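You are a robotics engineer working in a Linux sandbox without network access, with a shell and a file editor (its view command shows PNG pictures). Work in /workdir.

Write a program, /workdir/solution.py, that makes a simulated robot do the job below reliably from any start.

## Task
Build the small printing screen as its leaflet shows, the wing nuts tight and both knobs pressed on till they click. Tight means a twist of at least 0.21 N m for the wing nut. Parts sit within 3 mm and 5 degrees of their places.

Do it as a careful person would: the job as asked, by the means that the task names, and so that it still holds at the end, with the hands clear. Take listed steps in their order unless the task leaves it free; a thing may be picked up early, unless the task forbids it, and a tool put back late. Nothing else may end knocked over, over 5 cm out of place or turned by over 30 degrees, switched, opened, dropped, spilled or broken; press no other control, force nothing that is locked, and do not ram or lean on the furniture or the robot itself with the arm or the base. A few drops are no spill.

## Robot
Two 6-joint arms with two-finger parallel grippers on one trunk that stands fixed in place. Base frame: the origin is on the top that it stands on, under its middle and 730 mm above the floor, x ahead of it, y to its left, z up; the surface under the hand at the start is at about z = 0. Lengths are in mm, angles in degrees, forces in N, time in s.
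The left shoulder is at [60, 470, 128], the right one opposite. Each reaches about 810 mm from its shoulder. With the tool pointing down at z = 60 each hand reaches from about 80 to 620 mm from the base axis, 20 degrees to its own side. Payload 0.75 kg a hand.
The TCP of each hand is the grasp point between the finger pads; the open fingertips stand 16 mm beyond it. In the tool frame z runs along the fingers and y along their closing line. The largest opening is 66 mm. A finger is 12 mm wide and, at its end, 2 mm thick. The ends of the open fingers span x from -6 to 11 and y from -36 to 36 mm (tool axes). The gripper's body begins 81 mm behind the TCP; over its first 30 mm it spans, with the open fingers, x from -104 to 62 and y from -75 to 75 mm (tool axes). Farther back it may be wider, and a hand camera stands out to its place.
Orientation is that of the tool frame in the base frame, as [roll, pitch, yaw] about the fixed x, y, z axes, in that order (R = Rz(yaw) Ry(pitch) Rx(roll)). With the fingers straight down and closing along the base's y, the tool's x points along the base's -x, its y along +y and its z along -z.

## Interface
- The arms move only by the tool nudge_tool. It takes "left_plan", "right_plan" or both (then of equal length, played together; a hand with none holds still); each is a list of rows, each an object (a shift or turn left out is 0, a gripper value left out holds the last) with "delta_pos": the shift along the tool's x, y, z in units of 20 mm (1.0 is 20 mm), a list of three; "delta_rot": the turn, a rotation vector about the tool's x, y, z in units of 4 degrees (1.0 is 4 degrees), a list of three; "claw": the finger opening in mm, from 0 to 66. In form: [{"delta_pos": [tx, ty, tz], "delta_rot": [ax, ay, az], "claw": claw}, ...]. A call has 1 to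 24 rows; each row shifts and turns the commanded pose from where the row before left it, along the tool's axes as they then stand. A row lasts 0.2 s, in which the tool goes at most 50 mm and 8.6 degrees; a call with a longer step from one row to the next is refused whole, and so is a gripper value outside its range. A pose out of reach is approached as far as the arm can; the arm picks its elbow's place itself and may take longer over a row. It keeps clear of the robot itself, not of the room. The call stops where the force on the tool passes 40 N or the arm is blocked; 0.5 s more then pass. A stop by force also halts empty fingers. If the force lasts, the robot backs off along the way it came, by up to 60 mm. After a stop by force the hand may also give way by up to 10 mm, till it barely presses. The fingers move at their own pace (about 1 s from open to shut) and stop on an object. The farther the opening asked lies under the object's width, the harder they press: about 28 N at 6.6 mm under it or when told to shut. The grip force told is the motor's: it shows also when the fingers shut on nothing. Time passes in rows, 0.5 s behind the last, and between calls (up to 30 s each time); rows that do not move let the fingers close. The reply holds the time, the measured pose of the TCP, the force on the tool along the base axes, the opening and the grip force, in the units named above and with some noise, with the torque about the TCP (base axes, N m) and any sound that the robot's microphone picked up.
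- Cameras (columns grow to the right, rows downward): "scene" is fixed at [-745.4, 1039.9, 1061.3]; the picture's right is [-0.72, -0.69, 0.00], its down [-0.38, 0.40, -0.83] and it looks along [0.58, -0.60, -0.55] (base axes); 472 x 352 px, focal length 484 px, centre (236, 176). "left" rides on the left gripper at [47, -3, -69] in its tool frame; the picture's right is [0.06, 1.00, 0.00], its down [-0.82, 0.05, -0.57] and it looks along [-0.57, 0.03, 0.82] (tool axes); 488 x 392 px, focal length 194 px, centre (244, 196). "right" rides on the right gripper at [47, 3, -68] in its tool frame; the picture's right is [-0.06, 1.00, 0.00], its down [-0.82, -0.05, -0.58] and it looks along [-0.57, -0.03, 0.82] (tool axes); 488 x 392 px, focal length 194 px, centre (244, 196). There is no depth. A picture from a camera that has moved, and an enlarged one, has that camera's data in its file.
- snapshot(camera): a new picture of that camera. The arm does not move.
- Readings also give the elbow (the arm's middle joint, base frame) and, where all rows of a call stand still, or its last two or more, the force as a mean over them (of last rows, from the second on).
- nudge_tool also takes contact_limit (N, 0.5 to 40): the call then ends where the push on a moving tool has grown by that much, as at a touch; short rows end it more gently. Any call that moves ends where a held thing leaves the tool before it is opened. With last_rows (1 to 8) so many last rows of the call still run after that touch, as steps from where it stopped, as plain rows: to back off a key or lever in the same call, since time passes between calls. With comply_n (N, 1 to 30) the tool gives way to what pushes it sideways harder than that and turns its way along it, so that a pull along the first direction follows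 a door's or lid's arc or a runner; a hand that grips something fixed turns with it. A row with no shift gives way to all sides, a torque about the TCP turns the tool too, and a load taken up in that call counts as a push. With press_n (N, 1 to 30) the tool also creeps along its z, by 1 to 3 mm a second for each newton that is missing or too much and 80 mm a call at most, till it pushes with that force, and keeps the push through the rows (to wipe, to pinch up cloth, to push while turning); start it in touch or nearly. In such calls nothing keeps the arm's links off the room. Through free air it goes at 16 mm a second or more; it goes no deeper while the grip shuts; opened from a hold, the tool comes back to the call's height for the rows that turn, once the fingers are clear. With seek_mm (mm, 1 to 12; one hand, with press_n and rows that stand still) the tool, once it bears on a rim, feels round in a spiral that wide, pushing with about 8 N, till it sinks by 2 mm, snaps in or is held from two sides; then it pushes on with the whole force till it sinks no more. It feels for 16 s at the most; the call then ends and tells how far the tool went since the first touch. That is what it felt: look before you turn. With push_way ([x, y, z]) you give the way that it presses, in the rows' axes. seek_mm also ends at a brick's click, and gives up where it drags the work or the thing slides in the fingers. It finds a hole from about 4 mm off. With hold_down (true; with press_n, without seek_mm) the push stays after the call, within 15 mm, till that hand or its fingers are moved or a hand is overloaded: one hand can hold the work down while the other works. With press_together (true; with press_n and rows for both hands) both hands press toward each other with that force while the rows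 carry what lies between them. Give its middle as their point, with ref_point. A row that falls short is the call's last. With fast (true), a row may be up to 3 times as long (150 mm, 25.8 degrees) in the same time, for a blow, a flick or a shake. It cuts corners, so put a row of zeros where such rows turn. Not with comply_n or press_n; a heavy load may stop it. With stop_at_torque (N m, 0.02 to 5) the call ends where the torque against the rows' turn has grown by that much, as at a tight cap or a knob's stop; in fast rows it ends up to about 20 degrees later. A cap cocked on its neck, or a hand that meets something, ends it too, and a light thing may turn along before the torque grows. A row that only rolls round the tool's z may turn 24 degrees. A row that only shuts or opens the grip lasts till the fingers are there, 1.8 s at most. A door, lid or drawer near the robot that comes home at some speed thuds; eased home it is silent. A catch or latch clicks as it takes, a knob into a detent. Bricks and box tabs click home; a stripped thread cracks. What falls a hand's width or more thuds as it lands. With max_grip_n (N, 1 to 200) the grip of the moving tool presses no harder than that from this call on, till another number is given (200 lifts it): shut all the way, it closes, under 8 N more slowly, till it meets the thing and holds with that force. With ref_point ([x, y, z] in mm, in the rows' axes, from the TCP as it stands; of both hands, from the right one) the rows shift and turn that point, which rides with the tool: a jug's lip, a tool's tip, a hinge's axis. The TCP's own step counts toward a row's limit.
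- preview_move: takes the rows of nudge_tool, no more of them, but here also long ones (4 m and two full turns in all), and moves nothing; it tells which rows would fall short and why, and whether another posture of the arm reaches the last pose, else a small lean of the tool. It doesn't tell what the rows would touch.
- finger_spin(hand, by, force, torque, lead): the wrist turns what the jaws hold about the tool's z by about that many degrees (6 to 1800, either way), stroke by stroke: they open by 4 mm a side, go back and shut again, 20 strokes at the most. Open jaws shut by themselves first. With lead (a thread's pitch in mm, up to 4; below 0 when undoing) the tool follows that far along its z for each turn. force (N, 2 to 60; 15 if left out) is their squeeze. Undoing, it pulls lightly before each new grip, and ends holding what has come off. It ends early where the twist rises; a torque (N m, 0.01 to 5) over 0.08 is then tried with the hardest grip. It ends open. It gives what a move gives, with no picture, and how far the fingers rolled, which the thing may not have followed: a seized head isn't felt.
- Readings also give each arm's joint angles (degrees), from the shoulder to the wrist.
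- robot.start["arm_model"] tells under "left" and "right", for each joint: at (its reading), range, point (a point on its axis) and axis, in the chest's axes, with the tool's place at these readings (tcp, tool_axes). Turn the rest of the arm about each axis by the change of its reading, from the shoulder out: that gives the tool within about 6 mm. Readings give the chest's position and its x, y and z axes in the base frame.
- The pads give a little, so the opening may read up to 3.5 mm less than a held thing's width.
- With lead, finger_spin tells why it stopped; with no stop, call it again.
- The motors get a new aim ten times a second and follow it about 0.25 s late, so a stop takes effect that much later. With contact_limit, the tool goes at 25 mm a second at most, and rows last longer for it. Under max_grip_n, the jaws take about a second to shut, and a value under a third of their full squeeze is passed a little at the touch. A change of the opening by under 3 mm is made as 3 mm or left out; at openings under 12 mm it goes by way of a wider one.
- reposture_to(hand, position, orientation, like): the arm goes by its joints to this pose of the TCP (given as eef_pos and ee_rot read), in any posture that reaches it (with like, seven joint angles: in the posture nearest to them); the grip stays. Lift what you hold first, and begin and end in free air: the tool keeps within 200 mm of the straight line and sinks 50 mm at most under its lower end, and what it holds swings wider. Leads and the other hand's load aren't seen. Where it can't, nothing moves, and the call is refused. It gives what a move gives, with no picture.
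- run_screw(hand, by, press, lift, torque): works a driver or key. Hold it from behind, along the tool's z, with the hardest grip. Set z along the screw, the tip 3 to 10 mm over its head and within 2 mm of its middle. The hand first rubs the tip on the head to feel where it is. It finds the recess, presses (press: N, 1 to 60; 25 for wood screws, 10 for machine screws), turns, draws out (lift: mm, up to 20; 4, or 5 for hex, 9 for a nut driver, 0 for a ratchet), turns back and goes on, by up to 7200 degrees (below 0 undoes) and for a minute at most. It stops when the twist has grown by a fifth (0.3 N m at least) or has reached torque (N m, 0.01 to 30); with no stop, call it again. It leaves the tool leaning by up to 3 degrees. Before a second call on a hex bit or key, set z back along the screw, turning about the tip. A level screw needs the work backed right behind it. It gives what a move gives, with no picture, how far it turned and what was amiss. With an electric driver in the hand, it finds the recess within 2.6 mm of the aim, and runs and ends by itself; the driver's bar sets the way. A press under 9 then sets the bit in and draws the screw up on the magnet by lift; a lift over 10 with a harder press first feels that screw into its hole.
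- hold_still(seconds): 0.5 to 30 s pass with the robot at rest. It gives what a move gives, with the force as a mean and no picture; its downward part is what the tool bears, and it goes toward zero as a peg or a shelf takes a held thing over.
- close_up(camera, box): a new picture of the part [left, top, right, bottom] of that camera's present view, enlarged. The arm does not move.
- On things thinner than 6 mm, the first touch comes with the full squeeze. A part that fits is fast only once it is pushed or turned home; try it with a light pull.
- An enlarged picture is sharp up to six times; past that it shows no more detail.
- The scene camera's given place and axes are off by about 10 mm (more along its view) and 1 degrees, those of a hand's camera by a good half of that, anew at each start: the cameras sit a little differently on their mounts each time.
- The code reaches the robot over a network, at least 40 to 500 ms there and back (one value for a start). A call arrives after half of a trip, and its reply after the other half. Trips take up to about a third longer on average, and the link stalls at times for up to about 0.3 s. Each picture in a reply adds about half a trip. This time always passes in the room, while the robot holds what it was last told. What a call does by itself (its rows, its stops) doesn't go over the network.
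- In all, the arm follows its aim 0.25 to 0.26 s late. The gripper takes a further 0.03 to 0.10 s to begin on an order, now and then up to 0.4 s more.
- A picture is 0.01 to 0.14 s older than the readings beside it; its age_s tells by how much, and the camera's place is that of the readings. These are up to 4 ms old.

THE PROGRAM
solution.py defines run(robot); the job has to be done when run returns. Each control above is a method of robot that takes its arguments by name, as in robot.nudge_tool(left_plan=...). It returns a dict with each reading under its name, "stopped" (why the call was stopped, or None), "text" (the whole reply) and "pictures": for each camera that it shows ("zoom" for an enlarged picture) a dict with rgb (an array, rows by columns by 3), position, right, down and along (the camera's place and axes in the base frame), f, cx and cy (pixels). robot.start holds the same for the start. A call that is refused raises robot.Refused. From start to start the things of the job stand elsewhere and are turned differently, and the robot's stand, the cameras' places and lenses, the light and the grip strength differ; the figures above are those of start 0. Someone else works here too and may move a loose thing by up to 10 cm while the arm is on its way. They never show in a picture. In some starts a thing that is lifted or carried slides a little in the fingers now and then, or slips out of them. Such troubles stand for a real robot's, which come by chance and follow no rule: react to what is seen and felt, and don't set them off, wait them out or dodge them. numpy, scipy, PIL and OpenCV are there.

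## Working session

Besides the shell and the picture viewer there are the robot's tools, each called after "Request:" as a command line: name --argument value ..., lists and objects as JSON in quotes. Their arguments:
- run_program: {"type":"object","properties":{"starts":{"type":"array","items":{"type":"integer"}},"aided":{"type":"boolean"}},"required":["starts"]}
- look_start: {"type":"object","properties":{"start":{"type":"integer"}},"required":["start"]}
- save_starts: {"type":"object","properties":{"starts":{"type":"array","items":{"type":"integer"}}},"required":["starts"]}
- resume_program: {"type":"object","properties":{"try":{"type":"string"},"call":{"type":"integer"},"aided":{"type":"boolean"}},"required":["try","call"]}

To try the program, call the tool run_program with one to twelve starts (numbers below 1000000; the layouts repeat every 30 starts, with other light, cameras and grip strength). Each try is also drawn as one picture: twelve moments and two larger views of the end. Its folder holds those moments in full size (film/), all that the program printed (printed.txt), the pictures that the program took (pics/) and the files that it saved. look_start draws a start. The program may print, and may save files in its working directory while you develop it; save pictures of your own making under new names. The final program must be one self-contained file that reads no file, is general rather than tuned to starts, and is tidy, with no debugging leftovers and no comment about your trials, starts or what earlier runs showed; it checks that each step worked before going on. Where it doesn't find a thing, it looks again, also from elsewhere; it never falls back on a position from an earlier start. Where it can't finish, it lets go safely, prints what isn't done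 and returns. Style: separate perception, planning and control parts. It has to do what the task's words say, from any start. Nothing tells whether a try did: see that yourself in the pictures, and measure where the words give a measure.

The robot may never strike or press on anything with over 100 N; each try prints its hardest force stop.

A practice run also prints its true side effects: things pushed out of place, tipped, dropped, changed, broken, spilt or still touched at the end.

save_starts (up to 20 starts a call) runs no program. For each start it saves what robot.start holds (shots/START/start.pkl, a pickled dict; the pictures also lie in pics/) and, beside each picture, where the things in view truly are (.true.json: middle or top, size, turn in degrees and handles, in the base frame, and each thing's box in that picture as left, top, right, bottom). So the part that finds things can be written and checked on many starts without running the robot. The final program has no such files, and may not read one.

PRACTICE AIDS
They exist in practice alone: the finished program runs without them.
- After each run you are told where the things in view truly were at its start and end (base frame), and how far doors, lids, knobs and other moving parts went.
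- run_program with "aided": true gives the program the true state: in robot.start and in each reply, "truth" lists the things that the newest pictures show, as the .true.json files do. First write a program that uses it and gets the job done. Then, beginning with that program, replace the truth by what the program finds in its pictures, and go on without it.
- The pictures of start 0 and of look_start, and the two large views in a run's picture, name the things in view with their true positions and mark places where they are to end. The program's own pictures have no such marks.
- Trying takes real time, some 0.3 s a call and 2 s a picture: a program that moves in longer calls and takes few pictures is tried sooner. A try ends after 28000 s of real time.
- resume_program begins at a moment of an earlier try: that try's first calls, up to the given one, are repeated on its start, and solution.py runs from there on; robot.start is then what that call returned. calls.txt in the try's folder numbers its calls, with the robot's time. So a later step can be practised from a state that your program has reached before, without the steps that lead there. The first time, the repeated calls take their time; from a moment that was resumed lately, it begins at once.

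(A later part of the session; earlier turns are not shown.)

```bash
cd /workdir && sed -n 1,120p solution.py
```

```text
"""Builds the small printing screen: bars, washers, wing nuts and knobs go on the stencil panel.

Parts of this file, in order: geometry, part models, perception, planning, control, the job.
Lengths are in mm, angles in degrees, poses are 4x4 matrices in the base frame.
"""
import copy
import functools
import itertools

import cv2
import numpy as np
from scipy.ndimage import gaussian_filter
from scipy.spatial import ConvexHull
from scipy.spatial.transform import Rotation

# ======================================================================================
# Geometry and arm kinematics
# ======================================================================================

UP = np.array([0.0, 0.0, 1.0])


def rot_x(a):
    c, s = np.cos(np.radians(a)), np.sin(np.radians(a))
    return np.array([[1, 0, 0], [0, c, -s], [0, s, c]])


def rot_y(a):
    c, s = np.cos(np.radians(a)), np.sin(np.radians(a))
    return np.array([[c, 0, s], [0, 1, 0], [-s, 0, c]])


def rot_z(a):
    c, s = np.cos(np.radians(a)), np.sin(np.radians(a))
    return np.array([[c, -s, 0], [s, c, 0], [0, 0, 1]])


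def rot_of(vector):
    return Rotation.from_rotvec(np.array(vector, float), degrees=True).as_matrix()


def vector_of(R):
    return Rotation.from_matrix(R).as_rotvec(degrees=True)


def pose(R=None, p=(0, 0, 0)):
    T = np.eye(4)
    if R is not None:
        T[:3, :3] = R
    T[:3, 3] = p
    return T


def shift(x=0.0, y=0.0, z=0.0):
    return pose(None, (x, y, z))


def flat_pose(x, y, yaw, z=0.0):
    return pose(rot_z(yaw), (x, y, z))


def twist(v):
    """The pose of a rotation vector and a shift."""
    return pose(rot_of(v[:3]), v[3:6])


def inverse(T):
    return pose(T[:3, :3].T, -T[:3, :3].T @ T[:3, 3])


def apply(T, X):
    return np.asarray(X, float) @ T[:3, :3].T + T[:3, 3]


def blend(A, B, t):
    R = A[:3, :3] @ rot_of(t * vector_of(A[:3, :3].T @ B[:3, :3]))
    return pose(R, A[:3, 3] + t * (B[:3, 3] - A[:3, 3]))


def pose_error(goal, T):
    """The shift and the turn (base axes) that lead from T to the goal."""
    return np.r_[goal[:3, 3] - T[:3, 3], vector_of(goal[:3, :3] @ T[:3, :3].T)]


def heading(v):
    return float(np.degrees(np.arctan2(v[1], v[0])))


def yaw_of(T):
    return heading(T[:3, 0])


def levelled(T, z=None):
    return flat_pose(T[0, 3], T[1, 3], yaw_of(T), T[2, 3] if z is None else z)


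def tilt_of(T):
    return float(np.degrees(np.arccos(np.clip(T[2, 2], -1, 1))))


def wrap(a, period=360.0):
    return (a + period / 2) % period - period / 2


def norm(v):
    return float(np.linalg.norm(v))


def unit(v):
    return v / (np.linalg.norm(v, axis=-1, keepdims=True) + 1e-12)


def tool_pose(p, yaw, lean=0.0):
    """Fingers down, camera looking toward `yaw`; a positive lean lowers the camera's side."""
    return pose(rot_z(yaw) @ rot_y(180.0 - lean), p)


SHOULDER = {"left": np.array([60.0, 470.0, 128.0]), "right": np.array([60.0, -470.0, 128.0])}
UPPER_ARM, ELBOW_OFFSET, FOREARM, HAND = 305.85, 11.227, 300.0, 199.8
JOINT_LOW = np.array([-170.0, -98.0, 24.0, -170.0, 7.0, -171.0])
```

Request:
run_program --starts '[104,105,106,107,108,109,110,111,112,113,114,115]' --aided false

```text
start 104: the program ran to its end; ended at 2882 s after 1852 calls; force stops 0; side effects: none; picture: runs/079_start104/film.png
truly, at the start (base frame, mm): stencil panel middle [202.0, -64.0, 15.0], turned -106.0 degrees; long frame bar middle [353.0, 186.0, 10.0], turned 169.0 degrees; short frame bar middle [472.0, -244.0, 16.0], turned -90.0 degrees; long frame bar middle [413.0, 278.0, 10.0], turned -5.0 degrees; short frame bar middle [537.0, -94.0, 16.0], turned -99.0 degrees; washer middle [401.0, 430.0, 18.0], turned -101.0 degrees; washer middle [390.0, 371.0, 18.0], turned -101.0 degrees; washer middle [470.0, 417.0, 18.0], turned -101.0 degrees; washer middle [459.0, 358.0, 18.0], turned -101.0 degrees; lifting knob middle [403.0, -63.0, 15.0], turned -144.0 degrees; lifting knob middle [360.0, -484.0, 15.0], turned 42.0 degrees; wing nut middle [391.0, -366.0, 7.0], turned 53.0 degrees; wing nut middle [379.0, -167.0, 7.0], turned -51.0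 degrees; wing nut middle [131.0, -301.0, 7.0], turned -91.0 degrees; washer rest middle [430.0, 394.0, 9.0], turned -101.0 degrees; screen leaflet middle [684.0, 20.0, 133.0], turned -90.0 degrees
truly, at the end (base frame, mm): stencil panel middle [275.0, -2.0, 15.0], turned -98.0 degrees; long frame bar middle [190.0, 11.0, 12.0], turned 82.0 degrees; short frame bar middle [258.0, -117.0, 18.0], turned 172.0 degrees; long frame bar middle [361.0, -13.0, 12.0], turned 82.0 degrees; short frame bar middle [292.0, 114.0, 18.0], turned 172.0 degrees; washer middle [377.0, 101.0, 23.0], turned 153.0 degrees; washer middle [207.0, 125.0, 23.0], turned -138.0 degrees; washer middle [344.0, -129.0, 23.0], turned -144.0 degrees; lifting knob middle [292.0, 114.0, 37.0], turned -152.0 degrees; lifting knob middle [258.0, -117.0, 37.0], turned 97.0 degrees; wing nut middle [377.0, 101.0, 33.0], turned 64.0 degrees; wing nut middle [344.0, -129.0, 33.0], turned -24.0 degrees; wing nut middle [207.0, 125.0, 33.0], turned 42.0 degrees; wing nut middle [174.0, -104.0, 33.0], turned 12.0 degrees; glue can nozzle middle [450.0, 568.0, 147.0], slid to -0.0 (shut 0.0, open 3.0); washer rest middle [430.0, 394.0, 9.0], turned -101.0 degrees
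truly, parts that move: glue can nozzle slides from 0 (shut) to 3 (open) mm: -0 at the start, -0 to -0 on the way, -0 at the end

start 105: the program ran to its end; ended at 2451 s after 2027 calls; force stops 0; side effects: none; picture: runs/079_start105/film.png
truly, at the start (base frame, mm): stencil panel middle [291.0, 9.0, 15.0], turned 64.0 degrees; long frame bar middle [414.0, 212.0, 10.0], turned 2.0 degrees; short frame bar middle [636.0, -235.0, 16.0], turned 93.0 degrees; long frame bar middle [350.0, 294.0, 10.0], turned -12.0 degrees; short frame bar middle [491.0, -242.0, 16.0], turned -5.0 degrees; washer middle [300.0, 488.0, 18.0], turned -108.0 degrees; washer middle [281.0, 431.0, 18.0], turned -108.0 degrees; washer middle [366.0, 466.0, 18.0], turned -108.0 degrees; washer middle [347.0, 409.0, 18.0], turned -108.0 degrees; lifting knob middle [463.0, -406.0, 15.0], turned 11.0 degrees; lifting knob middle [237.0, -333.0, 15.0], turned -46.0 degrees; wing nut middle [324.0, -187.0, 7.0], turned 12.0 degrees; wing nut middle [399.0, -404.0, 7.0], turned 99.0 degrees; wing nut middle [171.0, -268.0, 7.0], turned 30.0 degrees; wing nut middle [264.0, -225.0, 7.0], turned 115.0 degrees; screen leaflet middle [668.0, 119.0, 133.0], turned -88.0 degrees
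truly, at the end (base frame, mm): stencil panel middle [301.0, -9.0, 15.0], turned 67.0 degrees; long frame bar middle [380.0, -42.0, 12.0], turned -113.0 degrees; short frame bar middle [346.0, 98.0, 18.0], turned 157.0 degrees; long frame bar middle [221.0, 25.0, 12.0], turned -113.0 degrees; short frame bar middle [255.0, -115.0, 18.0], turned 157.0 degrees; washer middle [425.0, 65.0, 23.0], turned -130.0 degrees; washer middle [334.0, -149.0, 23.0], turned -167.0 degrees; washer middle [267.0, 131.0, 23.0], turned -165.0 degrees; lifting knob middle [346.0, 98.0, 37.0], turned 137.0 degrees; lifting knob middle [255.0, -115.0, 37.0], turned -11.0 degrees; wing nut middle [425.0, 65.0, 33.0], turned 54.0 degrees; wing nut middle [177.0, -82.0, 33.0], turned 0.0 degrees; wing nut middle [266.0, 132.0, 33.0], turned 52.0 degrees; wing nut middle [335.0, -149.0, 33.0], turned -39.0 degrees; glue can nozzle middle [450.0, 568.0, 147.0], slid to -0.0 (shut 0.0, open 3.0); washer rest middle [324.0, 448.0, 9.0], turned -108.0 degrees
truly, parts that move: glue can nozzle slides from 0 (shut) to 3 (open) mm: -0 at the start, -0 to -0 on the way, -0 at the end

start 106: the program ran to its end; ended at 2425 s after 1664 calls; force stops 0; side effects: none; picture: runs/079_start106/film.png
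truly, at the start (base frame, mm): stencil panel middle [271.0, -14.0, 15.0], turned -161.0 degrees; long frame bar middle [416.0, 172.0, 10.0], turned 0.0 degrees; short frame bar middle [405.0, -196.0, 16.0], turned 179.0 degrees; long frame bar middle [321.0, 252.0, 10.0], turned 2.0 degrees; short frame bar middle [152.0, -243.0, 16.0], turned 172.0 degrees; washer middle [343.0, 419.0, 18.0], turned -118.0 degrees; washer middle [315.0, 366.0, 18.0], turned -118.0 degrees; washer middle [405.0, 386.0, 18.0], turned -118.0 degrees; washer middle [376.0, 333.0, 18.0], turned -118.0 degrees; lifting knob middle [440.0, -432.0, 15.0], turned 175.0 degrees; wing nut middle [382.0, -440.0, 7.0], turned 141.0 degrees; wing nut middle [286.0, -332.0, 7.0], turned -111.0 degrees; wing nut middle [593.0, -478.0, 7.0], turned 70.0 degrees; wing nut middle [383.0, -332.0, 7.0], turned -174.0 degrees; washer rest middle [360.0, 376.0, 9.0], turned -118.0 degrees; screen leaflet middle [674.0, -25.0, 133.0], turned -90.0 degrees
truly, at the end (base frame, mm): stencil panel middle [278.0, -3.0, 15.0], turned -103.0 degrees; long frame bar middle [194.0, 16.0, 12.0], turned 77.0 degrees; short frame bar middle [303.0, 111.0, 18.0], turned 167.0 degrees; long frame bar middle [362.0, -21.0, 12.0], turned -103.0 degrees; short frame bar middle [252.0, -116.0, 18.0], turned 167.0 degrees; washer middle [387.0, 91.0, 23.0], turned -130.0 degrees; washer middle [336.0, -135.0, 23.0], turned -159.0 degrees; washer middle [220.0, 129.0, 23.0], turned 168.0 degrees; lifting knob middle [252.0, -116.0, 37.0], turned -110.0 degrees; lifting knob middle [303.0, 111.0, 37.0], turned 37.0 degrees; wing nut middle [337.0, -135.0, 33.0], turned -27.0 degrees; wing nut middle [169.0, -98.0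, 33.0], turned 6.0 degrees; wing nut middle [387.0, 91.0, 33.0], turned 59.0 degrees; wing nut middle [220.0, 129.0, 33.0], turned 36.0 degrees; glue can nozzle middle [450.0, 518.0, 147.0], slid to -0.0 (shut 0.0, open 3.0); can middle [450.0, 518.0, 68.0], turned -90.0 degrees
truly, parts that move: glue can nozzle slides from 0 (shut) to 3 (open) mm: -0 at the start, -0 to -0 on the way, -0 at the end

start 107: the program ran to its end; ended at 2209 s after 1562 calls; force stops 0; side effects: none; picture: runs/079_start107/film.png
truly, at the start (base frame, mm): stencil panel middle [245.0, -94.0, 15.0], turned 15.0 degrees; long frame bar middle [483.0, 14.0, 10.0], turned 84.0 degrees; short frame bar middle [328.0, -322.0, 16.0], turned -10.0 degrees; long frame bar middle [304.0, 156.0, 10.0], turned -1.0 degrees; short frame bar middle [539.0, -384.0, 16.0], turned 133.0 degrees; washer middle [367.0, 316.0, 18.0], turned -68.0 degrees; washer middle [390.0, 260.0, 18.0], turned -68.0 degrees; washer middle [432.0, 342.0, 18.0], turned -68.0 degrees; washer middle [454.0, 286.0, 18.0], turned -68.0 degrees; lifting knob middle [236.0, -465.0, 15.0], turned -170.0 degrees; lifting knob middle [182.0, -609.0, 15.0], turned 71.0 degrees; wing nut middle [484.0, -216.0, 7.0], turned -82.0 degrees; wing nut middle [310.0, -259.0, 7.0], turned -29.0 degrees; wing nut middle [301.0, -494.0, 7.0], turned 0.0 degrees; washer rest middle [411.0, 301.0, 9.0], turned -68.0 degrees; screen leaflet middle [655.0, -34.0, 133.0], turned -92.0 degrees
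truly, at the end (base frame, mm): stencil panel middle [320.0, -12.0, 15.0], turned 75.0 degrees; long frame bar middle [403.0, -34.0, 12.0], turned 75.0 degrees; short frame bar middle [291.0, -124.0, 18.0], turned -15.0 degrees; long frame bar middle [237.0, 10.0, 12.0], turned 75.0 degrees; short frame bar middle [349.0, 101.0, 18.0], turned -15.0 degrees; washer middle [432.0, 78.0, 23.0], turned -142.0 degrees; washer middle [373.0, -146.0, 23.0], turned -105.0 degrees; lifting knob middle [291.0, -124.0, 37.0], turned -127.0 degrees; lifting knob middle [349.0, 101.0, 37.0], turned -63.0 degrees; wing nut middle [433.0, 78.0, 33.0], turned 66.0 degrees; wing nut middle [207.0, -102.0, 33.0], turned -176.0 degrees; wing nut middle [373.0, -146.0, 33.0], turned -30.0 degrees; glue can nozzle middle [450.0, 468.0, 147.0], slid to -0.0 (shut 0.0, open 3.0); can middle [450.0, 468.0, 68.0], turned -90.0 degrees; washer rest middle [411.0, 301.0, 9.0], turned -68.0 degrees; calico middle [298.0, 523.0, 1.0], its own corners [[214.0, 611.0, 1.0], [209.0, 444.0, 1.0], [376.0, 437.0, 1.0], [382.0, 604.0, 1.0]], 100% lying open
truly, parts that move: glue can nozzle slides from 0 (shut) to 3 (open) mm: -0 at the start, -0 to -0 on the way, -0 at the end

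start 108: the program ran to its end; ended at 2025 s after 1650 calls; force stops 0; side effects: none; picture: runs/079_start108/film.png
truly, at the start (base frame, mm): stencil panel middle [276.0, -34.0, 15.0], turned -86.0 degrees; long frame bar middle [261.0, 157.0, 10.0], turned 179.0 degrees; short frame bar middle [473.0, -85.0, 16.0], turned 63.0 degrees; long frame bar middle [228.0, 242.0, 10.0], turned -177.0 degrees; short frame bar middle [376.0, -268.0, 16.0], turned -172.0 degrees; washer middle [273.0, 420.0, 18.0], turned -57.0 degrees; washer middle [306.0, 370.0, 18.0], turned -57.0 degrees; washer middle [331.0, 458.0, 18.0], turned -57.0 degrees; washer middle [364.0, 408.0, 18.0], turned -57.0 degrees; lifting knob middle [199.0, -227.0, 15.0], turned -179.0 degrees; lifting knob middle [151.0, -341.0, 15.0], turned 11.0 degrees; wing nut middle [440.0, -392.0, 7.0], turned -97.0 degrees; wing nut middle [566.0, -230.0, 7.0], turned 132.0 degrees; wing nut middle [184.0, -476.0, 7.0], turned 98.0 degrees; wing nut middle [323.0, -342.0, 7.0], turned -149.0 degrees; washer rest middle [318.0, 414.0, 9.0], turned -57.0 degrees
truly, at the end (base frame, mm): stencil panel middle [275.0, -37.0, 15.0], turned -88.0 degrees; long frame bar middle [361.0, -35.0, 12.0], turned 92.0 degrees; short frame bar middle [271.0, 79.0, 18.0], turned 2.0 degrees; long frame bar middle [189.0, -41.0, 12.0], turned 92.0 degrees; short frame bar middle [278.0, -154.0, 18.0], turned -178.0 degrees; washer middle [185.0, 76.0, 23.0], turned -173.0 degrees; washer middle [364.0, -151.0, 23.0], turned -37.0 degrees; washer middle [357.0, 82.0, 23.0], turned -153.0 degrees; lifting knob middle [278.0, -154.0, 37.0], turned -175.0 degrees; lifting knob middle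 [271.0, 79.0, 37.0], turned -103.0 degrees; wing nut middle [365.0, -151.0, 33.0], turned -9.0 degrees; wing nut middle [358.0, 81.0, 33.0], turned 50.0 degrees; wing nut middle [186.0, 76.0, 33.0], turned 51.0 degrees; glue can nozzle middle [450.0, 568.0, 147.0], slid to -0.0 (shut 0.0, open 3.0); washer rest middle [318.0, 414.0, 9.0], turned -57.0 degrees; can middle [450.0, 568.0, 68.0], turned -90.0 degrees
truly, parts that move: glue can nozzle slides from 0 (shut) to 3 (open) mm: -0 at the start, -0 to -0 on the way, -0 at the end
Trying again: no wing nut is in sight and within reach.

start 109: the program ran to its end; ended at 2573 s after 1778 calls; force stops 0; side effects: none; picture: runs/079_start109/film.png
truly, at the start (base frame, mm): stencil panel middle [271.0, 13.0, 15.0], turned 4.0 degrees; long frame bar middle [386.0, 179.0, 10.0], turned 10.0 degrees; short frame bar middle [449.0, -139.0, 16.0], turned 0.0 degrees; long frame bar middle [366.0, 282.0, 10.0], turned 9.0 degrees; short frame bar middle [459.0, -221.0, 16.0], turned 11.0 degrees; washer middle [275.0, 456.0, 18.0], turned -94.0 degrees; washer middle [270.0, 396.0, 18.0], turned -94.0 degrees; washer middle [345.0, 450.0, 18.0], turned -94.0 degrees; washer middle [340.0, 391.0, 18.0], turned -94.0 degrees; lifting knob middle [510.0, -54.0, 15.0], turned 27.0 degrees; lifting knob middle [371.0, -356.0, 15.0], turned 5.0 degrees; wing nut middle [430.0, -368.0, 7.0], turned -98.0 degrees; wing nut middle [147.0, -322.0, 7.0], turned -15.0 degrees; wing nut middle [448.0, -69.0, 7.0], turned -172.0 degrees; wing nut middle [172.0, -196.0, 7.0], turned -117.0 degrees; washer rest middle [307.0, 423.0, 9.0], turned -94.0 degrees
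truly, at the end (base frame, mm): stencil panel middle [286.0, 1.0, 15.0], turned 76.0 degrees; long frame bar middle [370.0, -20.0, 12.0], turned -104.0 degrees; short frame bar middle [314.0, 114.0, 18.0], turned 166.0 degrees; long frame bar middle [203.0, 21.0, 12.0], turned 76.0 degrees; short frame bar middle [259.0, -112.0, 18.0], turned -14.0 degrees; washer middle [230.0, 134.0, 23.0], turned 154.0 degrees; washer middle [343.0, -133.0, 23.0], turned -138.0 degrees; washer middle [397.0, 93.0, 23.0], turned -177.0 degrees; lifting knob middle [314.0, 114.0, 37.0], turned 76.0 degrees; lifting knob middle [259.0, -112.0, 37.0], turned 29.0 degrees; wing nut middle [175.0, -92.0, 33.0], turned -140.0 degrees; wing nut middle [342.0, -133.0, 33.0], turned -89.0 degrees; wing nut middle [230.0, 134.0, 33.0], turned 34.0 degrees; wing nut middle [397.0, 93.0, 33.0], turned 60.0 degrees; glue can nozzle middle [450.0, 568.0, 147.0], slid to -0.0 (shut 0.0, open 3.0); washer rest middle [307.0, 423.0, 9.0], turned -94.0 degrees
truly, parts that move: glue can nozzle slides from 0 (shut) to 3 (open) mm: -0 at the start, -0 to -0 on the way, -0 at the end
Trying again: a pose is out of reach.

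start 110: the program ran to its end; ended at 1996 s after 1549 calls; force stops 0; side effects: none; picture: runs/079_start110/film.png
truly, at the start (base frame, mm): stencil panel middle [322.0, 25.0, 15.0], turned -90.0 degrees; long frame bar middle [315.0, 230.0, 10.0], turned -1.0 degrees; short frame bar middle [312.0, -246.0, 16.0], turned 99.0 degrees; long frame bar middle [387.0, 314.0, 10.0], turned 0.0 degrees; short frame bar middle [485.0, 73.0, 16.0], turned -71.0 degrees; washer middle [339.0, 448.0, 18.0], turned -89.0 degrees; washer middle [340.0, 388.0, 18.0], turned -89.0 degrees; washer middle [409.0, 450.0, 18.0], turned -89.0 degrees; washer middle [410.0, 390.0, 18.0], turned -89.0 degrees; lifting knob middle [87.0, -258.0, 15.0], turned 79.0 degrees; wing nut middle [425.0, -385.0, 7.0], turned 26.0 degrees; wing nut middle [305.0, -405.0, 7.0], turned 75.0 degrees; wing nut middle [378.0, -315.0, 7.0], turned 4.0 degrees; wing nut middle [492.0, -223.0, 7.0], turned 46.0 degrees; screen leaflet middle [662.0, 23.0, 133.0], turned -91.0 degrees; washer rest middle [375.0, 419.0, 9.0], turned -89.0 degrees
truly, at the end (base frame, mm): stencil panel middle [334.0, 23.0, 15.0], turned -87.0 degrees; long frame bar middle [420.0, 27.0, 12.0], turned -88.0 degrees; short frame bar middle [339.0, -93.0, 18.0], turned 2.0 degrees; long frame bar middle [248.0, 19.0, 12.0], turned -87.0 degrees; short frame bar middle [329.0, 139.0, 18.0], turned -178.0 degrees; washer middle [415.0, 143.0, 23.0], turned -127.0 degrees; washer middle [425.0, -90.0, 23.0], turned 90.0 degrees; washer middle [254.0, -97.0, 23.0], turned -25.0 degrees; lifting knob middle [339.0, -93.0, 37.0], turned -27.0 degrees; lifting knob middle [329.0, 139.0,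 37.0], turned -35.0 degrees; wing nut middle [253.0, -97.0, 33.0], turned -164.0 degrees; wing nut middle [243.0, 135.0, 33.0], turned 49.0 degrees; wing nut middle [425.0, -89.0, 33.0], turned -12.0 degrees; wing nut middle [415.0, 142.0, 33.0], turned 82.0 degrees; glue can nozzle middle [450.0, 568.0, 147.0], slid to -0.0 (shut 0.0, open 3.0); washer rest middle [375.0, 419.0, 9.0], turned -89.0 degrees
truly, parts that move: glue can nozzle slides from 0 (shut) to 3 (open) mm: -0 at the start, -0 to -0 on the way, -0 at the end
Trying again: a short bar has been moved.

start 111: the program ran to its end; ended at 3066 s after 1995 calls; force stops 0; side effects: none; picture: runs/079_start111/film.png
truly, at the start (base frame, mm): stencil panel middle [392.0, 23.0, 15.0], turned 153.0 degrees; long frame bar middle [306.0, 497.0, 10.0], turned 178.0 degrees; short frame bar middle [363.0, -167.0, 16.0], turned 0.0 degrees; long frame bar middle [353.0, 236.0, 10.0], turned -10.0 degrees; short frame bar middle [526.0, -446.0, 16.0], turned -86.0 degrees; washer middle [346.0, 422.0, 18.0], turned -84.0 degrees; washer middle [352.0, 362.0, 18.0], turned -84.0 degrees; washer middle [416.0, 429.0, 18.0], turned -84.0 degrees; washer middle [421.0, 369.0, 18.0], turned -84.0 degrees; lifting knob middle [286.0, -346.0, 15.0], turned 127.0 degrees; lifting knob middle [217.0, -413.0, 15.0], turned 132.0 degrees; wing nut middle [177.0, -17.0, 7.0], turned 5.0 degrees; wing nut middle [337.0, -223.0, 7.0], turned 127.0 degrees; wing nut middle [253.0, -219.0, 7.0], turned 116.0 degrees; washer rest middle [384.0, 396.0, 9.0], turned -84.0 degrees; screen leaflet middle [671.0, -8.0, 133.0], turned -91.0 degrees
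truly, at the end (base frame, mm): stencil panel middle [368.0, 10.0, 15.0], turned 101.0 degrees; long frame bar middle [453.0, 26.0, 12.0], turned 101.0 degrees; short frame bar middle [347.0, 125.0, 18.0], turned 11.0 degrees; long frame bar middle [284.0, -5.0, 12.0], turned 101.0 degrees; short frame bar middle [390.0, -104.0, 18.0], turned 11.0 degrees; washer middle [262.0, 109.0, 23.0], turned -168.0 degrees; washer middle [474.0, -88.0, 23.0], turned 160.0 degrees; washer middle [432.0, 140.0, 23.0], turned -138.0 degrees; washer middle [306.0, -120.0, 23.0], turned 37.0 degrees; lifting knob middle [390.0, -104.0, 37.0], turned 142.0 degrees; lifting knob middle [347.0, 125.0, 37.0], turned 159.0 degrees; wing nut middle [262.0, 108.0, 33.0], turned 52.0 degrees; wing nut middle [431.0, 140.0, 33.0], turned 58.0 degrees; wing nut middle [305.0, -120.0, 33.0], turned -37.0 degrees; wing nut middle [474.0, -88.0, 33.0], turned -28.0 degrees; glue can nozzle middle [450.0, 568.0, 147.0], slid to -0.0 (shut 0.0, open 3.0)
truly, parts that move: glue can nozzle slides from 0 (shut) to 3 (open) mm: -0 at the start, -0 to -0 on the way, -0 at the end
Trying again: a pose is out of reach.

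start 112: the program ran to its end; ended at 2168 s after 1675 calls; force stops 0; side effects: none; picture: runs/079_start112/film.png
truly, at the start (base frame, mm): stencil panel middle [359.0, 50.0, 15.0], turned -178.0 degrees; long frame bar middle [317.0, 235.0, 10.0], turned 4.0 degrees; short frame bar middle [412.0, -227.0, 16.0], turned -144.0 degrees; long frame bar middle [348.0, 314.0, 10.0], turned 175.0 degrees; short frame bar middle [189.0, -218.0, 16.0], turned -120.0 degrees; washer middle [438.0, 452.0, 18.0], turned -94.0 degrees; washer middle [433.0, 392.0, 18.0], turned -94.0 degrees; washer middle [507.0, 447.0, 18.0], turned -94.0 degrees; washer middle [503.0, 387.0, 18.0], turned -94.0 degrees; lifting knob middle [516.0, -404.0, 15.0], turned 154.0 degrees; lifting knob middle [344.0, -402.0, 15.0], turned -137.0 degrees; wing nut middle [419.0, -111.0, 7.0], turned -174.0 degrees; wing nut middle [516.0, -346.0, 7.0], turned 80.0 degrees; wing nut middle [445.0, -333.0, 7.0], turned 55.0 degrees; wing nut middle [296.0, -109.0, 7.0], turned -27.0 degrees; screen leaflet middle [681.0, -86.0, 133.0], turned -90.0 degrees
truly, at the end (base frame, mm): stencil panel middle [320.0, 30.0, 15.0], turned 177.0 degrees; long frame bar middle [315.0, -56.0, 12.0], turned -3.0 degrees; short frame bar middle [203.0, 37.0, 18.0], turned -93.0 degrees; long frame bar middle [325.0, 116.0, 12.0], turned 177.0 degrees; short frame bar middle [436.0, 25.0, 18.0], turned 87.0 degrees; washer middle [431.0, -61.0, 23.0], turned -10.0 degrees; washer middle [199.0, -49.0, 23.0], turned -88.0 degrees; washer middle [439.0, 110.0, 23.0], turned -128.0 degrees; lifting knob middle [203.0, 37.0, 37.0], turned -113.0 degrees; lifting knob middle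 [436.0, 25.0, 37.0], turned -44.0 degrees; wing nut middle [199.0, -50.0, 33.0], turned 14.0 degrees; wing nut middle [440.0, 110.0, 33.0], turned -106.0 degrees; wing nut middle [431.0, -61.0, 33.0], turned -15.0 degrees; washer rest middle [470.0, 419.0, 9.0], turned -94.0 degrees; can middle [450.0, 568.0, 68.0], turned -90.0 degrees; calico middle [298.0, 623.0, 1.0], its own corners [[214.0, 711.0, 1.0], [209.0, 544.0, 1.0], [376.0, 537.0, 1.0], [382.0, 704.0, 1.0]], 100% lying open
truly, parts that move: glue can nozzle slides from 0 (shut) to 3 (open) mm: -0 at the start, -0 to -0 on the way, -0 at the end
Trying again: a wing nut sits askew in the fingers.

start 113: the program ran to its end; ended at 2932 s after 2019 calls; force stops 0; side effects: none; picture: runs/079_start113/film.png
truly, at the start (base frame, mm): stencil panel middle [346.0, -21.0, 15.0], turned 163.0 degrees; long frame bar middle [369.0, 163.0, 10.0], turned 6.0 degrees; short frame bar middle [428.0, -446.0, 16.0], turned -3.0 degrees; long frame bar middle [374.0, 242.0, 10.0], turned -4.0 degrees; short frame bar middle [393.0, -322.0, 16.0], turned 2.0 degrees; washer middle [401.0, 414.0, 18.0], turned -84.0 degrees; washer middle [407.0, 354.0, 18.0], turned -84.0 degrees; washer middle [470.0, 421.0, 18.0], turned -84.0 degrees; washer middle [477.0, 362.0, 18.0], turned -84.0 degrees; lifting knob middle [607.0, -227.0, 15.0], turned -49.0 degrees; lifting knob middle [544.0, -302.0, 15.0], turned 157.0 degrees; wing nut middle [200.0, -215.0, 7.0], turned 138.0 degrees; wing nut middle [438.0, -232.0, 7.0], turned 1.0 degrees; wing nut middle [459.0, -540.0, 7.0], turned -93.0 degrees; wing nut middle [173.0, -397.0, 7.0], turned -150.0 degrees; washer rest middle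 [439.0, 388.0, 9.0], turned -84.0 degrees
truly, at the end (base frame, mm): stencil panel middle [314.0, -16.0, 15.0], turned 99.0 degrees; long frame bar middle [229.0, -30.0, 12.0], turned 99.0 degrees; short frame bar middle [295.0, 99.0, 18.0], turned 9.0 degrees; long frame bar middle [399.0, -2.0, 12.0], turned -81.0 degrees; short frame bar middle [334.0, -130.0, 18.0], turned 9.0 degrees; washer middle [380.0, 112.0, 23.0], turned -176.0 degrees; washer middle [418.0, -117.0, 23.0], turned 21.0 degrees; washer middle [210.0, 85.0, 23.0], turned 107.0 degrees; lifting knob middle [295.0, 99.0, 37.0], turned -37.0 degrees; lifting knob middle [334.0, -130.0, 37.0], turned 156.0 degrees; wing nut middle [379.0, 113.0, 33.0], turned 55.0 degrees; wing nut middle [210.0, 85.0, 33.0], turned 28.0 degrees; wing nut middle [418.0, -116.0, 33.0], turned -60.0 degrees; wing nut middle [248.0, -144.0, 33.0], turned -36.0 degrees; glue can nozzle middle [450.0, 518.0, 147.0], slid to -0.0 (shut 0.0, open 3.0); can middle [450.0, 518.0, 68.0], turned -90.0 degrees
truly, parts that move: glue can nozzle slides from 0 (shut) to 3 (open) mm: -0 at the start, -0 to -0 on the way, -0 at the end
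Trying again: no wing nut is in sight and within reach.

start 114: the program ran to its end; ended at 2644 s after 2119 calls; force stops 0; side effects: none; picture: runs/079_start114/film.png
truly, at the start (base frame, mm): stencil panel middle [232.0, 9.0, 15.0], turned -147.0 degrees; long frame bar middle [388.0, 227.0, 10.0], turned 1.0 degrees; short frame bar middle [496.0, -22.0, 16.0], turned -55.0 degrees; long frame bar middle [476.0, 291.0, 10.0], turned 0.0 degrees; short frame bar middle [455.0, -287.0, 16.0], turned -105.0 degrees; washer middle [371.0, 461.0, 18.0], turned -127.0 degrees; washer middle [335.0, 413.0, 18.0], turned -127.0 degrees; washer middle [427.0, 419.0, 18.0], turned -127.0 degrees; lifting knob middle [220.0, -177.0, 15.0], turned 94.0 degrees; lifting knob middle [428.0, -540.0, 15.0], turned -136.0 degrees; wing nut middle [258.0, -391.0, 7.0], turned 5.0 degrees; wing nut middle [368.0, -208.0, 7.0], turned 47.0 degrees; wing nut middle [252.0, -230.0, 7.0], turned -150.0 degrees; washer rest middle [381.0, 416.0, 9.0], turned -127.0 degrees; screen leaflet middle [684.0, 20.0, 133.0], turned -90.0 degrees
truly, at the end (base frame, mm): stencil panel middle [285.0, -6.0, 15.0], turned -96.0 degrees; long frame bar middle [371.0, -15.0, 12.0], turned -96.0 degrees; short frame bar middle [273.0, -121.0, 18.0], turned 174.0 degrees; long frame bar middle [199.0, 3.0, 12.0], turned 84.0 degrees; short frame bar middle [297.0, 110.0, 18.0], turned 174.0 degrees; washer middle [382.0, 101.0, 23.0], turned -98.0 degrees; washer middle [359.0, -130.0, 23.0], turned -162.0 degrees; lifting knob middle [273.0, -121.0, 37.0], turned 81.0 degrees; lifting knob middle [297.0, 110.0, 37.0], turned 35.0 degrees; wing nut middle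 [359.0, -130.0, 33.0], turned -18.0 degrees; wing nut middle [383.0, 100.0, 33.0], turned 75.0 degrees; glue can nozzle middle [450.0, 568.0, 147.0], slid to -0.0 (shut 0.0, open 3.0); washer rest middle [381.0, 416.0, 9.0], turned -127.0 degrees; can middle [450.0, 568.0, 68.0], turned -90.0 degrees; calico middle [298.0, 623.0, 1.0], its own corners [[215.0, 711.0, 1.0], [210.0, 544.0, 1.0], [376.0, 537.0, 1.0], [382.0, 704.0, 1.0]], 100% lying open; tray middle [460.0, 668.0, 10.0], turned -90.0 degrees
truly, parts that move: glue can nozzle slides from 0 (shut) to 3 (open) mm: -0 at the start, -0 to -0 on the way, -0 at the end
Trying again: a short bar can't be made out on its studs.
Trying again: a short bar has been moved.
Trying again: a short bar has been moved.
Trying again: a short bar has been moved.
Trying again: the fingers did not close on a short bar.
Trying again: stopped in row 7 (right hand): the held thing left the tool; the commanded pose is now the measured one.
Trying again: no wing nut is in sight and within reach.

start 115: the program ran to its end; ended at 2561 s after 1760 calls; force stops 0; side effects: none; picture: runs/079_start115/film.png
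truly, at the start (base frame, mm): stencil panel middle [221.0, -229.0, 15.0], turned 170.0 degrees; long frame bar middle [402.0, -8.0, 10.0], turned -21.0 degrees; short frame bar middle [467.0, -262.0, 16.0], turned -112.0 degrees; long frame bar middle [381.0, 110.0, 10.0], turned -1.0 degrees; short frame bar middle [252.0, -666.0, 16.0], turned 165.0 degrees; washer middle [208.0, 260.0, 18.0], turned -95.0 degrees; washer middle [203.0, 200.0, 18.0], turned -95.0 degrees; washer middle [277.0, 254.0, 18.0], turned -95.0 degrees; washer middle [273.0, 194.0, 18.0], turned -95.0 degrees; lifting knob middle [400.0, -612.0, 15.0], turned 130.0 degrees; lifting knob middle [371.0, -448.0, 15.0], turned -42.0 degrees; wing nut middle [322.0, -523.0, 7.0], turned -8.0 degrees; wing nut middle [190.0, -412.0, 7.0], turned -154.0 degrees; wing nut middle [270.0, -447.0, 7.0], turned 146.0 degrees; wing nut middle [484.0, -632.0, 7.0], turned -35.0 degrees; glue can nozzle middle [450.0, 368.0, 147.0], slid to -0.0 (shut 0.0, open 3.0)
truly, at the end (base frame, mm): stencil panel middle [345.0, -87.0, 15.0], turned 121.0 degrees; long frame bar middle [272.0, -131.0, 12.0], turned -59.0 degrees; short frame bar middle [405.0, -187.0, 18.0], turned -149.0 degrees; long frame bar middle [420.0, -43.0, 12.0], turned -59.0 degrees; short frame bar middle [286.0, 13.0, 18.0], turned -149.0 degrees; washer middle [331.0, -230.0, 23.0], turned 139.0 degrees; washer middle [360.0, 57.0, 23.0], turned -152.0 degrees; lifting knob middle [286.0, 13.0, 37.0], turned -132.0 degrees; lifting knob middle [405.0, -187.0, 37.0], turned -14.0 degrees; wing nut middle [212.0, -31.0, 33.0], turned -12.0 degrees; wing nut middle [330.0, -230.0, 33.0], turned -43.0 degrees; wing nut middle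 [360.0, 57.0, 33.0], turned 51.0 degrees; can middle [450.0, 368.0, 68.0], turned -90.0 degrees; calico middle [298.0, 423.0, 1.0], its own corners [[215.0, 511.0, 1.0], [210.0, 344.0, 1.0], [376.0, 337.0, 1.0], [382.0, 504.0, 1.0]], 100% lying open; tray middle [460.0, 468.0, 10.0], turned -90.0 degrees; washer rest middle [240.0, 227.0, 9.0], turned -95.0 degrees
truly, parts that move: glue can nozzle slides from 0 (shut) to 3 (open) mm: -0 at the start, -0 to -0 on the way, -0 at the end
Trying again: no short bar is in sight and within reach.
```

```bash
cd /workdir && ls runs/079_start114 && ls runs/079_start114/film && ls runs/079_start114/pics | tail -8 && for s in 104 105 106 107 108 109 110 111 112 113 114 115; do echo "== $s"; cat runs/079_start$s/printed.txt | tail -10; done; head -5 runs/079_start114/calls.txt; tail -5 runs/079_start114/calls.txt
```

```text
calls.txt
film
film.png
pics
printed.txt
solution.py
00_0s.png
01_53s.png
02_133s.png
03_216s.png
04_425s.png
05_672s.png
06_922s.png
07_1136s.png
08_1553s.png
09_1912s.png
10_2480s.png
11_2644s.png
968_zoom.json
968_zoom.png
982_zoom.json
982_zoom.png
992_zoom.json
992_zoom.png
997_zoom.json
997_zoom.png
== 104
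== 105
== 106
== 107
== 108
Trying again: no wing nut is in sight and within reach.
== 109
Trying again: a pose is out of reach.
== 110
Trying again: a short bar has been moved.
== 111
Trying again: a pose is out of reach.
== 112
Trying again: a wing nut sits askew in the fingers.
== 113
Trying again: no wing nut is in sight and within reach.
== 114
Trying again: a short bar can't be made out on its studs.
Trying again: a short bar has been moved.
Trying again: a short bar has been moved.
Trying again: a short bar has been moved.
Trying again: the fingers did not close on a short bar.
Trying again: stopped in row 7 (right hand): the held thing left the tool; the commanded pose is now the measured one.
Trying again: no wing nut is in sight and within reach.
== 115
Trying again: no short bar is in sight and within reach.
1 0.8 s reposture_to
2 0.9 s preview_move
3 3.4 s nudge_tool
4 4.3 s reposture_to
5 4.3 s preview_move
2115 2637.5 s nudge_tool
2116 2637.6 s preview_move
2117 2639.7 s nudge_tool
2118 2639.8 s preview_move
2119 2643.9 s nudge_tool
```

View /workdir/runs/079_start114/film.png

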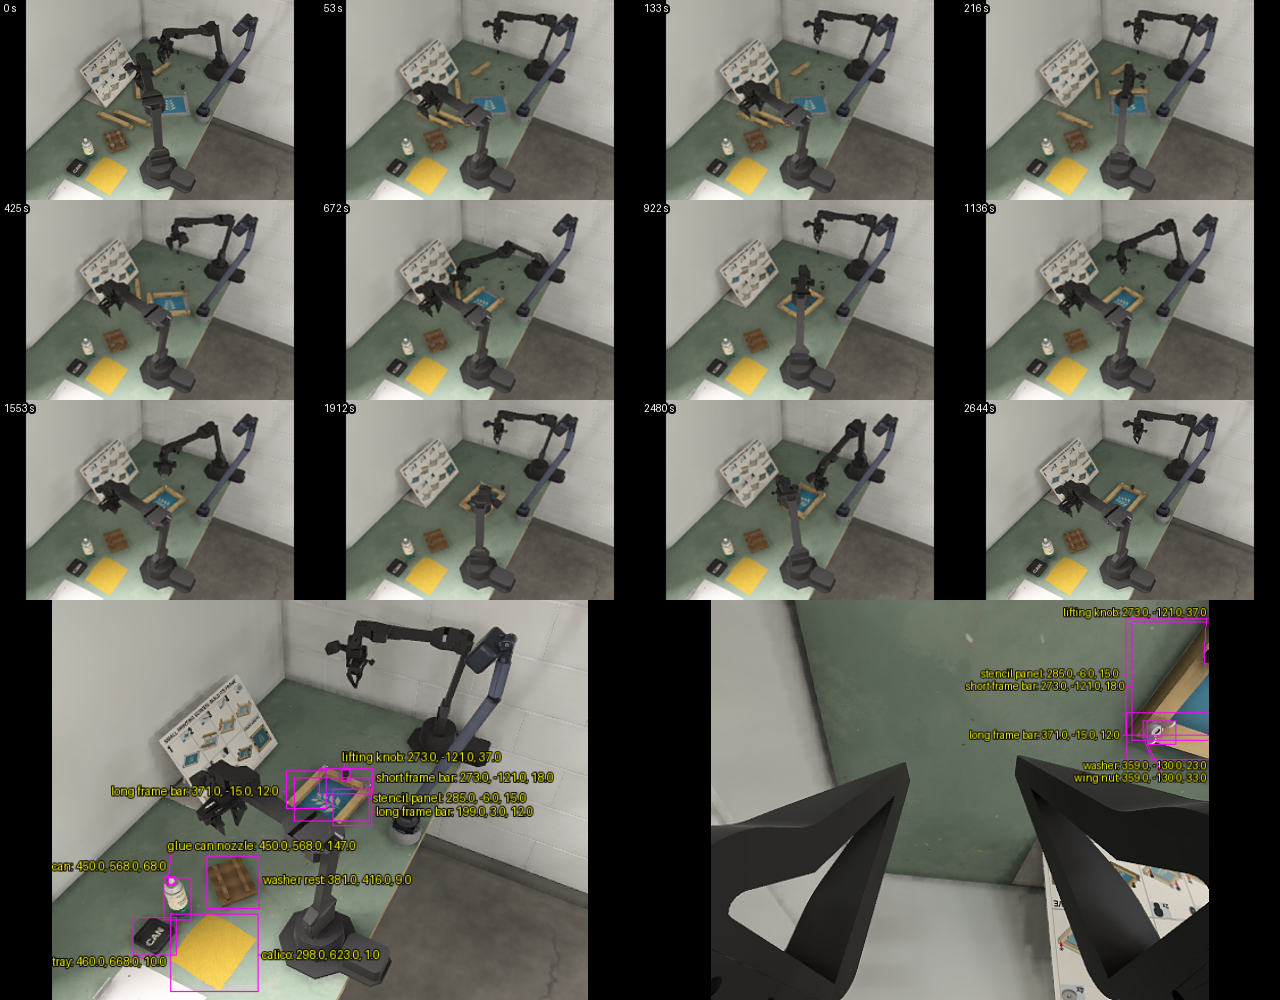

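```bash
cd /workdir && for s in 114 107 108 112 115; do echo "== $s"; ls runs/079_start$s/pics | grep png | sort -n | tail -22 | tr '\n' ' '; echo; ls runs/079_start$s/pics | grep -c png; done; grep -n "def " solution.py | sed -n '/class Job/,$p' | head; grep -n "^class \|^def run" solution.py
```

```text
== 114
2036_zoom.png 2045_zoom.png 2056_zoom.png 2065_zoom.png 2071_zoom.png 2078_zoom.png 2100_left.png 2101_zoom.png 2110_zoom.png 2121_right.png 2122_zoom.png 2123_zoom.png 2136_zoom.png 2146_right.png 2147_zoom.png 2152_zoom.png 2167_right.png 2168_zoom.png 2169_zoom.png 2175_zoom.png 2187_right.png 2188_zoom.png 
409
== 107
1482_zoom.png 1488_zoom.png 1495_zoom.png 1502_zoom.png 1526_left.png 1527_zoom.png 1535_zoom.png 1539_zoom.png 1544_zoom.png 1556_right.png 1557_zoom.png 1558_zoom.png 1569_zoom.png 1581_right.png 1582_zoom.png 1589_zoom.png 1602_right.png 1603_zoom.png 1604_zoom.png 1615_zoom.png 1626_right.png 1627_zoom.png 
276
== 108
1574_zoom.png 1583_zoom.png 1589_zoom.png 1595_zoom.png 1604_zoom.png 1611_zoom.png 1637_left.png 1638_zoom.png 1646_zoom.png 1658_right.png 1659_zoom.png 1660_zoom.png 1666_zoom.png 1677_right.png 1678_zoom.png 1683_zoom.png 1695_right.png 1696_zoom.png 1697_zoom.png 1703_zoom.png 1714_right.png 1715_zoom.png 
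317
== 112
1594_zoom.png 1600_zoom.png 1606_zoom.png 1613_zoom.png 1639_left.png 1640_zoom.png 1648_zoom.png 1652_zoom.png 1657_zoom.png 1673_right.png 1674_zoom.png 1675_zoom.png 1689_zoom.png 1700_right.png 1701_zoom.png 1706_zoom.png 1717_right.png 1718_zoom.png 1719_zoom.png 1726_zoom.png 1739_right.png 1740_zoom.png 
299
== 115
1673_zoom.png 1682_zoom.png 1692_zoom.png 1704_zoom.png 1731_left.png 1732_zoom.png 1740_zoom.png 1744_zoom.png 1749_zoom.png 1760_right.png 1761_zoom.png 1762_zoom.png 1771_zoom.png 1782_right.png 1783_zoom.png 1788_zoom.png 1802_right.png 1803_zoom.png 1804_zoom.png 1813_zoom.png 1824_right.png 1825_zoom.png 
323
189:class Solid:
219:class Line:
239:class Model:
389:class Kind:
437:class Part:
489:class Scene:
588:class Picture:
673:class Fit:
751:class Calibration:
807:class Sighting:
1002:class TableMap:
1396:class Room:
1571:class Grip:
1769:class Transfer:
1781:class Planner:
2074:class PinSearch:
2118:class Blocked(Exception):
2122:class OutOfReach(Blocked):
2131:class Arm:
2378:class Missed(Exception):
2382:class Moved(Missed):
2405:class Hand:
2979:class Job:
3287:def run(robot):
```

```bash
cd /workdir && tail -150 solution.py
```

```text
    def clear_away(self, part, reserved):
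        """Takes a step toward having a part outside the reserved cells; tells whether there is a way."""
        if not part.seen_closely:
            self.inspect(part)
            return True
        transfer = self.planner.clearing(part, reserved)
        if transfer:
            self.carry_out(transfer)
        return bool(transfer)

    def dare_more(self):
        """Lets the arms plan nearer to their limits; tells whether that was still possible."""
        possible = self.room.daring < MOST_DARING
        self.room.daring += 4 * possible
        return possible

    def free_seat(self, obstacles, kind):
        """Takes a step toward having the open seats free; from a part that can't be moved the panel is pulled away."""
        alone = [part.kind for part in obstacles] == [kind] and not self.suspects
        transfer = self.planner.mounting(obstacles[0]) if alone else None
        if transfer:
            self.carry_out(transfer)
        elif not any(self.clear_away(part, cells_under(self.scene.panel, 130, 100)) for part in obstacles) and not self.dare_more():
            self.shift_panel(obstacles)
            raise Missed(f"a {obstacles[0].kind.name} in the way could not be taken")

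    def shift_panel(self, shunned=()):
        """Takes a step toward having the panel where both arms can work on it; tells whether there is a way."""
        plan = self.planner.panel_shift(shunned)
        if plan:
            pull, hit, swept = plan
            if not any(self.clear_away(part, swept) for part in hit):
                self.hand(pull.side).pull_panel(pull.part, pull.grip, pull.goal)
                if hit:
                    raise Missed("the panel may have pushed a part along")
        return bool(plan)

    def tighten(self, nut):
        """One hand holds the frame down while the other one screws the nut on."""
        scene, place = self.scene, nut.pose[:3, 3]
        side = self.planner.turning_arm(scene.panel, nut.seat) or min(SHOULDER, key=lambda side: radius_of(side, place))
        hand, helper = self.hand(side), self.hands[other(side)]
        hand.travel(hand.over_nut(nut, 90, NUT_GRIP_HEIGHT + 25, -65), 44)
        steady = self.planner.steadying_pose(helper.side, scene.panel, place, scene.blocks())
        if steady is not None:
            helper.press_on(steady)
            helper.arm.dip(1, STEADYING_FORCE)
        hand.screw_down(nut, helper.keep_pressing if steady is not None else lambda: None)
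        hand.rise()
        if steady is not None:
            helper.park()
        if not hand.sits_right(nut):
            nut.fast = False
            raise Missed("a wing nut is not down on its washer")

    def press_home(self, knob):
        side, tool = self.planner.pressing_pose(knob)
        self.hand(side).press_knob(knob, tool)

    def advance(self, kind):
        """Does the next thing toward having all parts of this kind on the panel and fast."""
        scene, planner = self.scene, self.planner
        if kind in SMALL_PARTS and not planner.workable(scene.panel, SMALL_PARTS) and self.shift_panel():
            return
        for part in scene.mounted(kind):
            if not part.fast:
                return self.tighten(part) if kind is NUT else self.press_home(part)
        obstacles = sorted(planner.in_the_way(kind), key=lambda part: part.kind is kind)
        if obstacles:
            return self.free_seat(obstacles, kind)
        if self.check_suspects():
            return
        unknown = [part for part in scene.loose() if not part.seen_closely]
        for part in unknown:
            if part.kind is kind:
                return self.inspect(part)
        transfer = planner.next_transfer(kind)
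        awkward = kind in BARS and scene.loose(kind) and (not transfer or transfer.cost > AWKWARD_COST)
        if awkward and not planner.workable(scene.panel, LEAFLET_ORDER) and self.shift_panel():
            return
        if transfer:
            return self.carry_out(transfer)
        if unknown and (kind in SMALL_PARTS or scene.loose(kind)):
            return self.inspect(unknown[0])
        if scene.hints and kind in SMALL_PARTS and not scene.loose(kind):
            return self.inspect(scene.hints.pop(0))
        if not (scene.loose(kind) and self.dare_more()):
            self.vain_places.clear()
            raise Missed(f"no {kind.name} is in sight and within reach")

    def come_free(self):
        """Puts back what a hand holds, and gets both hands clear; one that is blocked will next try by its joints."""
        hands = sorted(self.hands.values(), key=lambda hand: hand.part is None)
        try:
            for hand in hands:
                hand.let_go()
            for hand in hands:
                hand.park()
        except Blocked:
            hand.arm.in_step = False
            raise

    def do_stage(self, kind):
        """Mounts all parts of a kind, starting afresh after a setback of any sort; tells whether it got done."""
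        setbacks, upset = 0, False
        for _ in range(MOST_STEPS):
            if not self.scene.unfinished_seats(kind) or setbacks > MOST_SETBACKS:
                break
            try:
                if upset:
                    self.come_free()
                    self.survey()
                    upset = False
                    continue
                self.advance(kind)
            except Exception as trouble:
                print(f"Trying again: {trouble}.")
                setbacks, upset = setbacks + 1, not isinstance(trouble, Moved)
        return not self.scene.unfinished_seats(kind)

    def build(self):
        """Goes through the leaflet's steps as far as they can be done."""
        for kind in LEAFLET_ORDER:
            if not self.do_stage(kind):
                break

    def finish(self):
        """Lets go, draws both hands back, and tells what isn't done."""
        for _ in range(3):
            try:
                self.come_free()
                break
            except Blocked as trouble:
                print(f"The hands are not clear yet: {trouble}.")
        for kind in LEAFLET_ORDER:
            missing = len(self.scene.unfinished_seats(kind))
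            if missing:
                print(f"Not done: {missing} of the {kind.name}s.")


def run(robot):
    job = Job(robot)
    try:
        job.calibrate_arms()
        job.survey()
        job.build()
    except (Missed, Blocked) as trouble:
        print(f"Giving up: {trouble}.")
    finally:
        job.finish()
```

```bash
cd /workdir && cat > dev/endview.py <<'EOF'
import sys, glob, os, re
from PIL import Image, ImageDraw
run=sys.argv[1]; starts=sys.argv[2:]
rows=[]
for s in starts:
    d=f"runs/{run}_start{s}/pics"
    wide=sorted([f for f in glob.glob(d+"/*.png") if f.endswith(("_right.png","_left.png"))], key=lambda f:int(os.path.basename(f).split('_')[0]))
    ims=[]
    for f in [wide[-3],wide[-1]]:
        im=Image.open(f).convert("RGB").resize((732,588),Image.LANCZOS).crop((0,0,732,420))
        ImageDraw.Draw(im).text((4,4),f"{s} {os.path.basename(f)}",fill=(255,255,0))
        ims.append(im)
    rows.append(ims)
W=sum(i.width for i in rows[0]); H=sum(r[0].height for r in rows)
m=Image.new("RGB",(W,H)); y=0
for r in rows:
    x=0
    for i in r: m.paste(i,(x,y)); x+=i.width
    y+=r[0].height
m.save("pics/m.png")
EOF
python3 dev/endview.py 079 114 107 108; cat runs/079_start114/pics/2187_right.json | head -c 600; grep -n "finger_spin" runs/079_start114/calls.txt | tail -20
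```

```text
{"position": [287.8, 27.8, 108.1], "right": [-0.9701, 0.2298, 0.0783], "down": [0.1407, 0.2695, 0.9526], "along": [0.1978, 0.9352, -0.2938], "f": 193.9, "cx": 244.0, "cy": 196.0, "age_s": 0.094}
```

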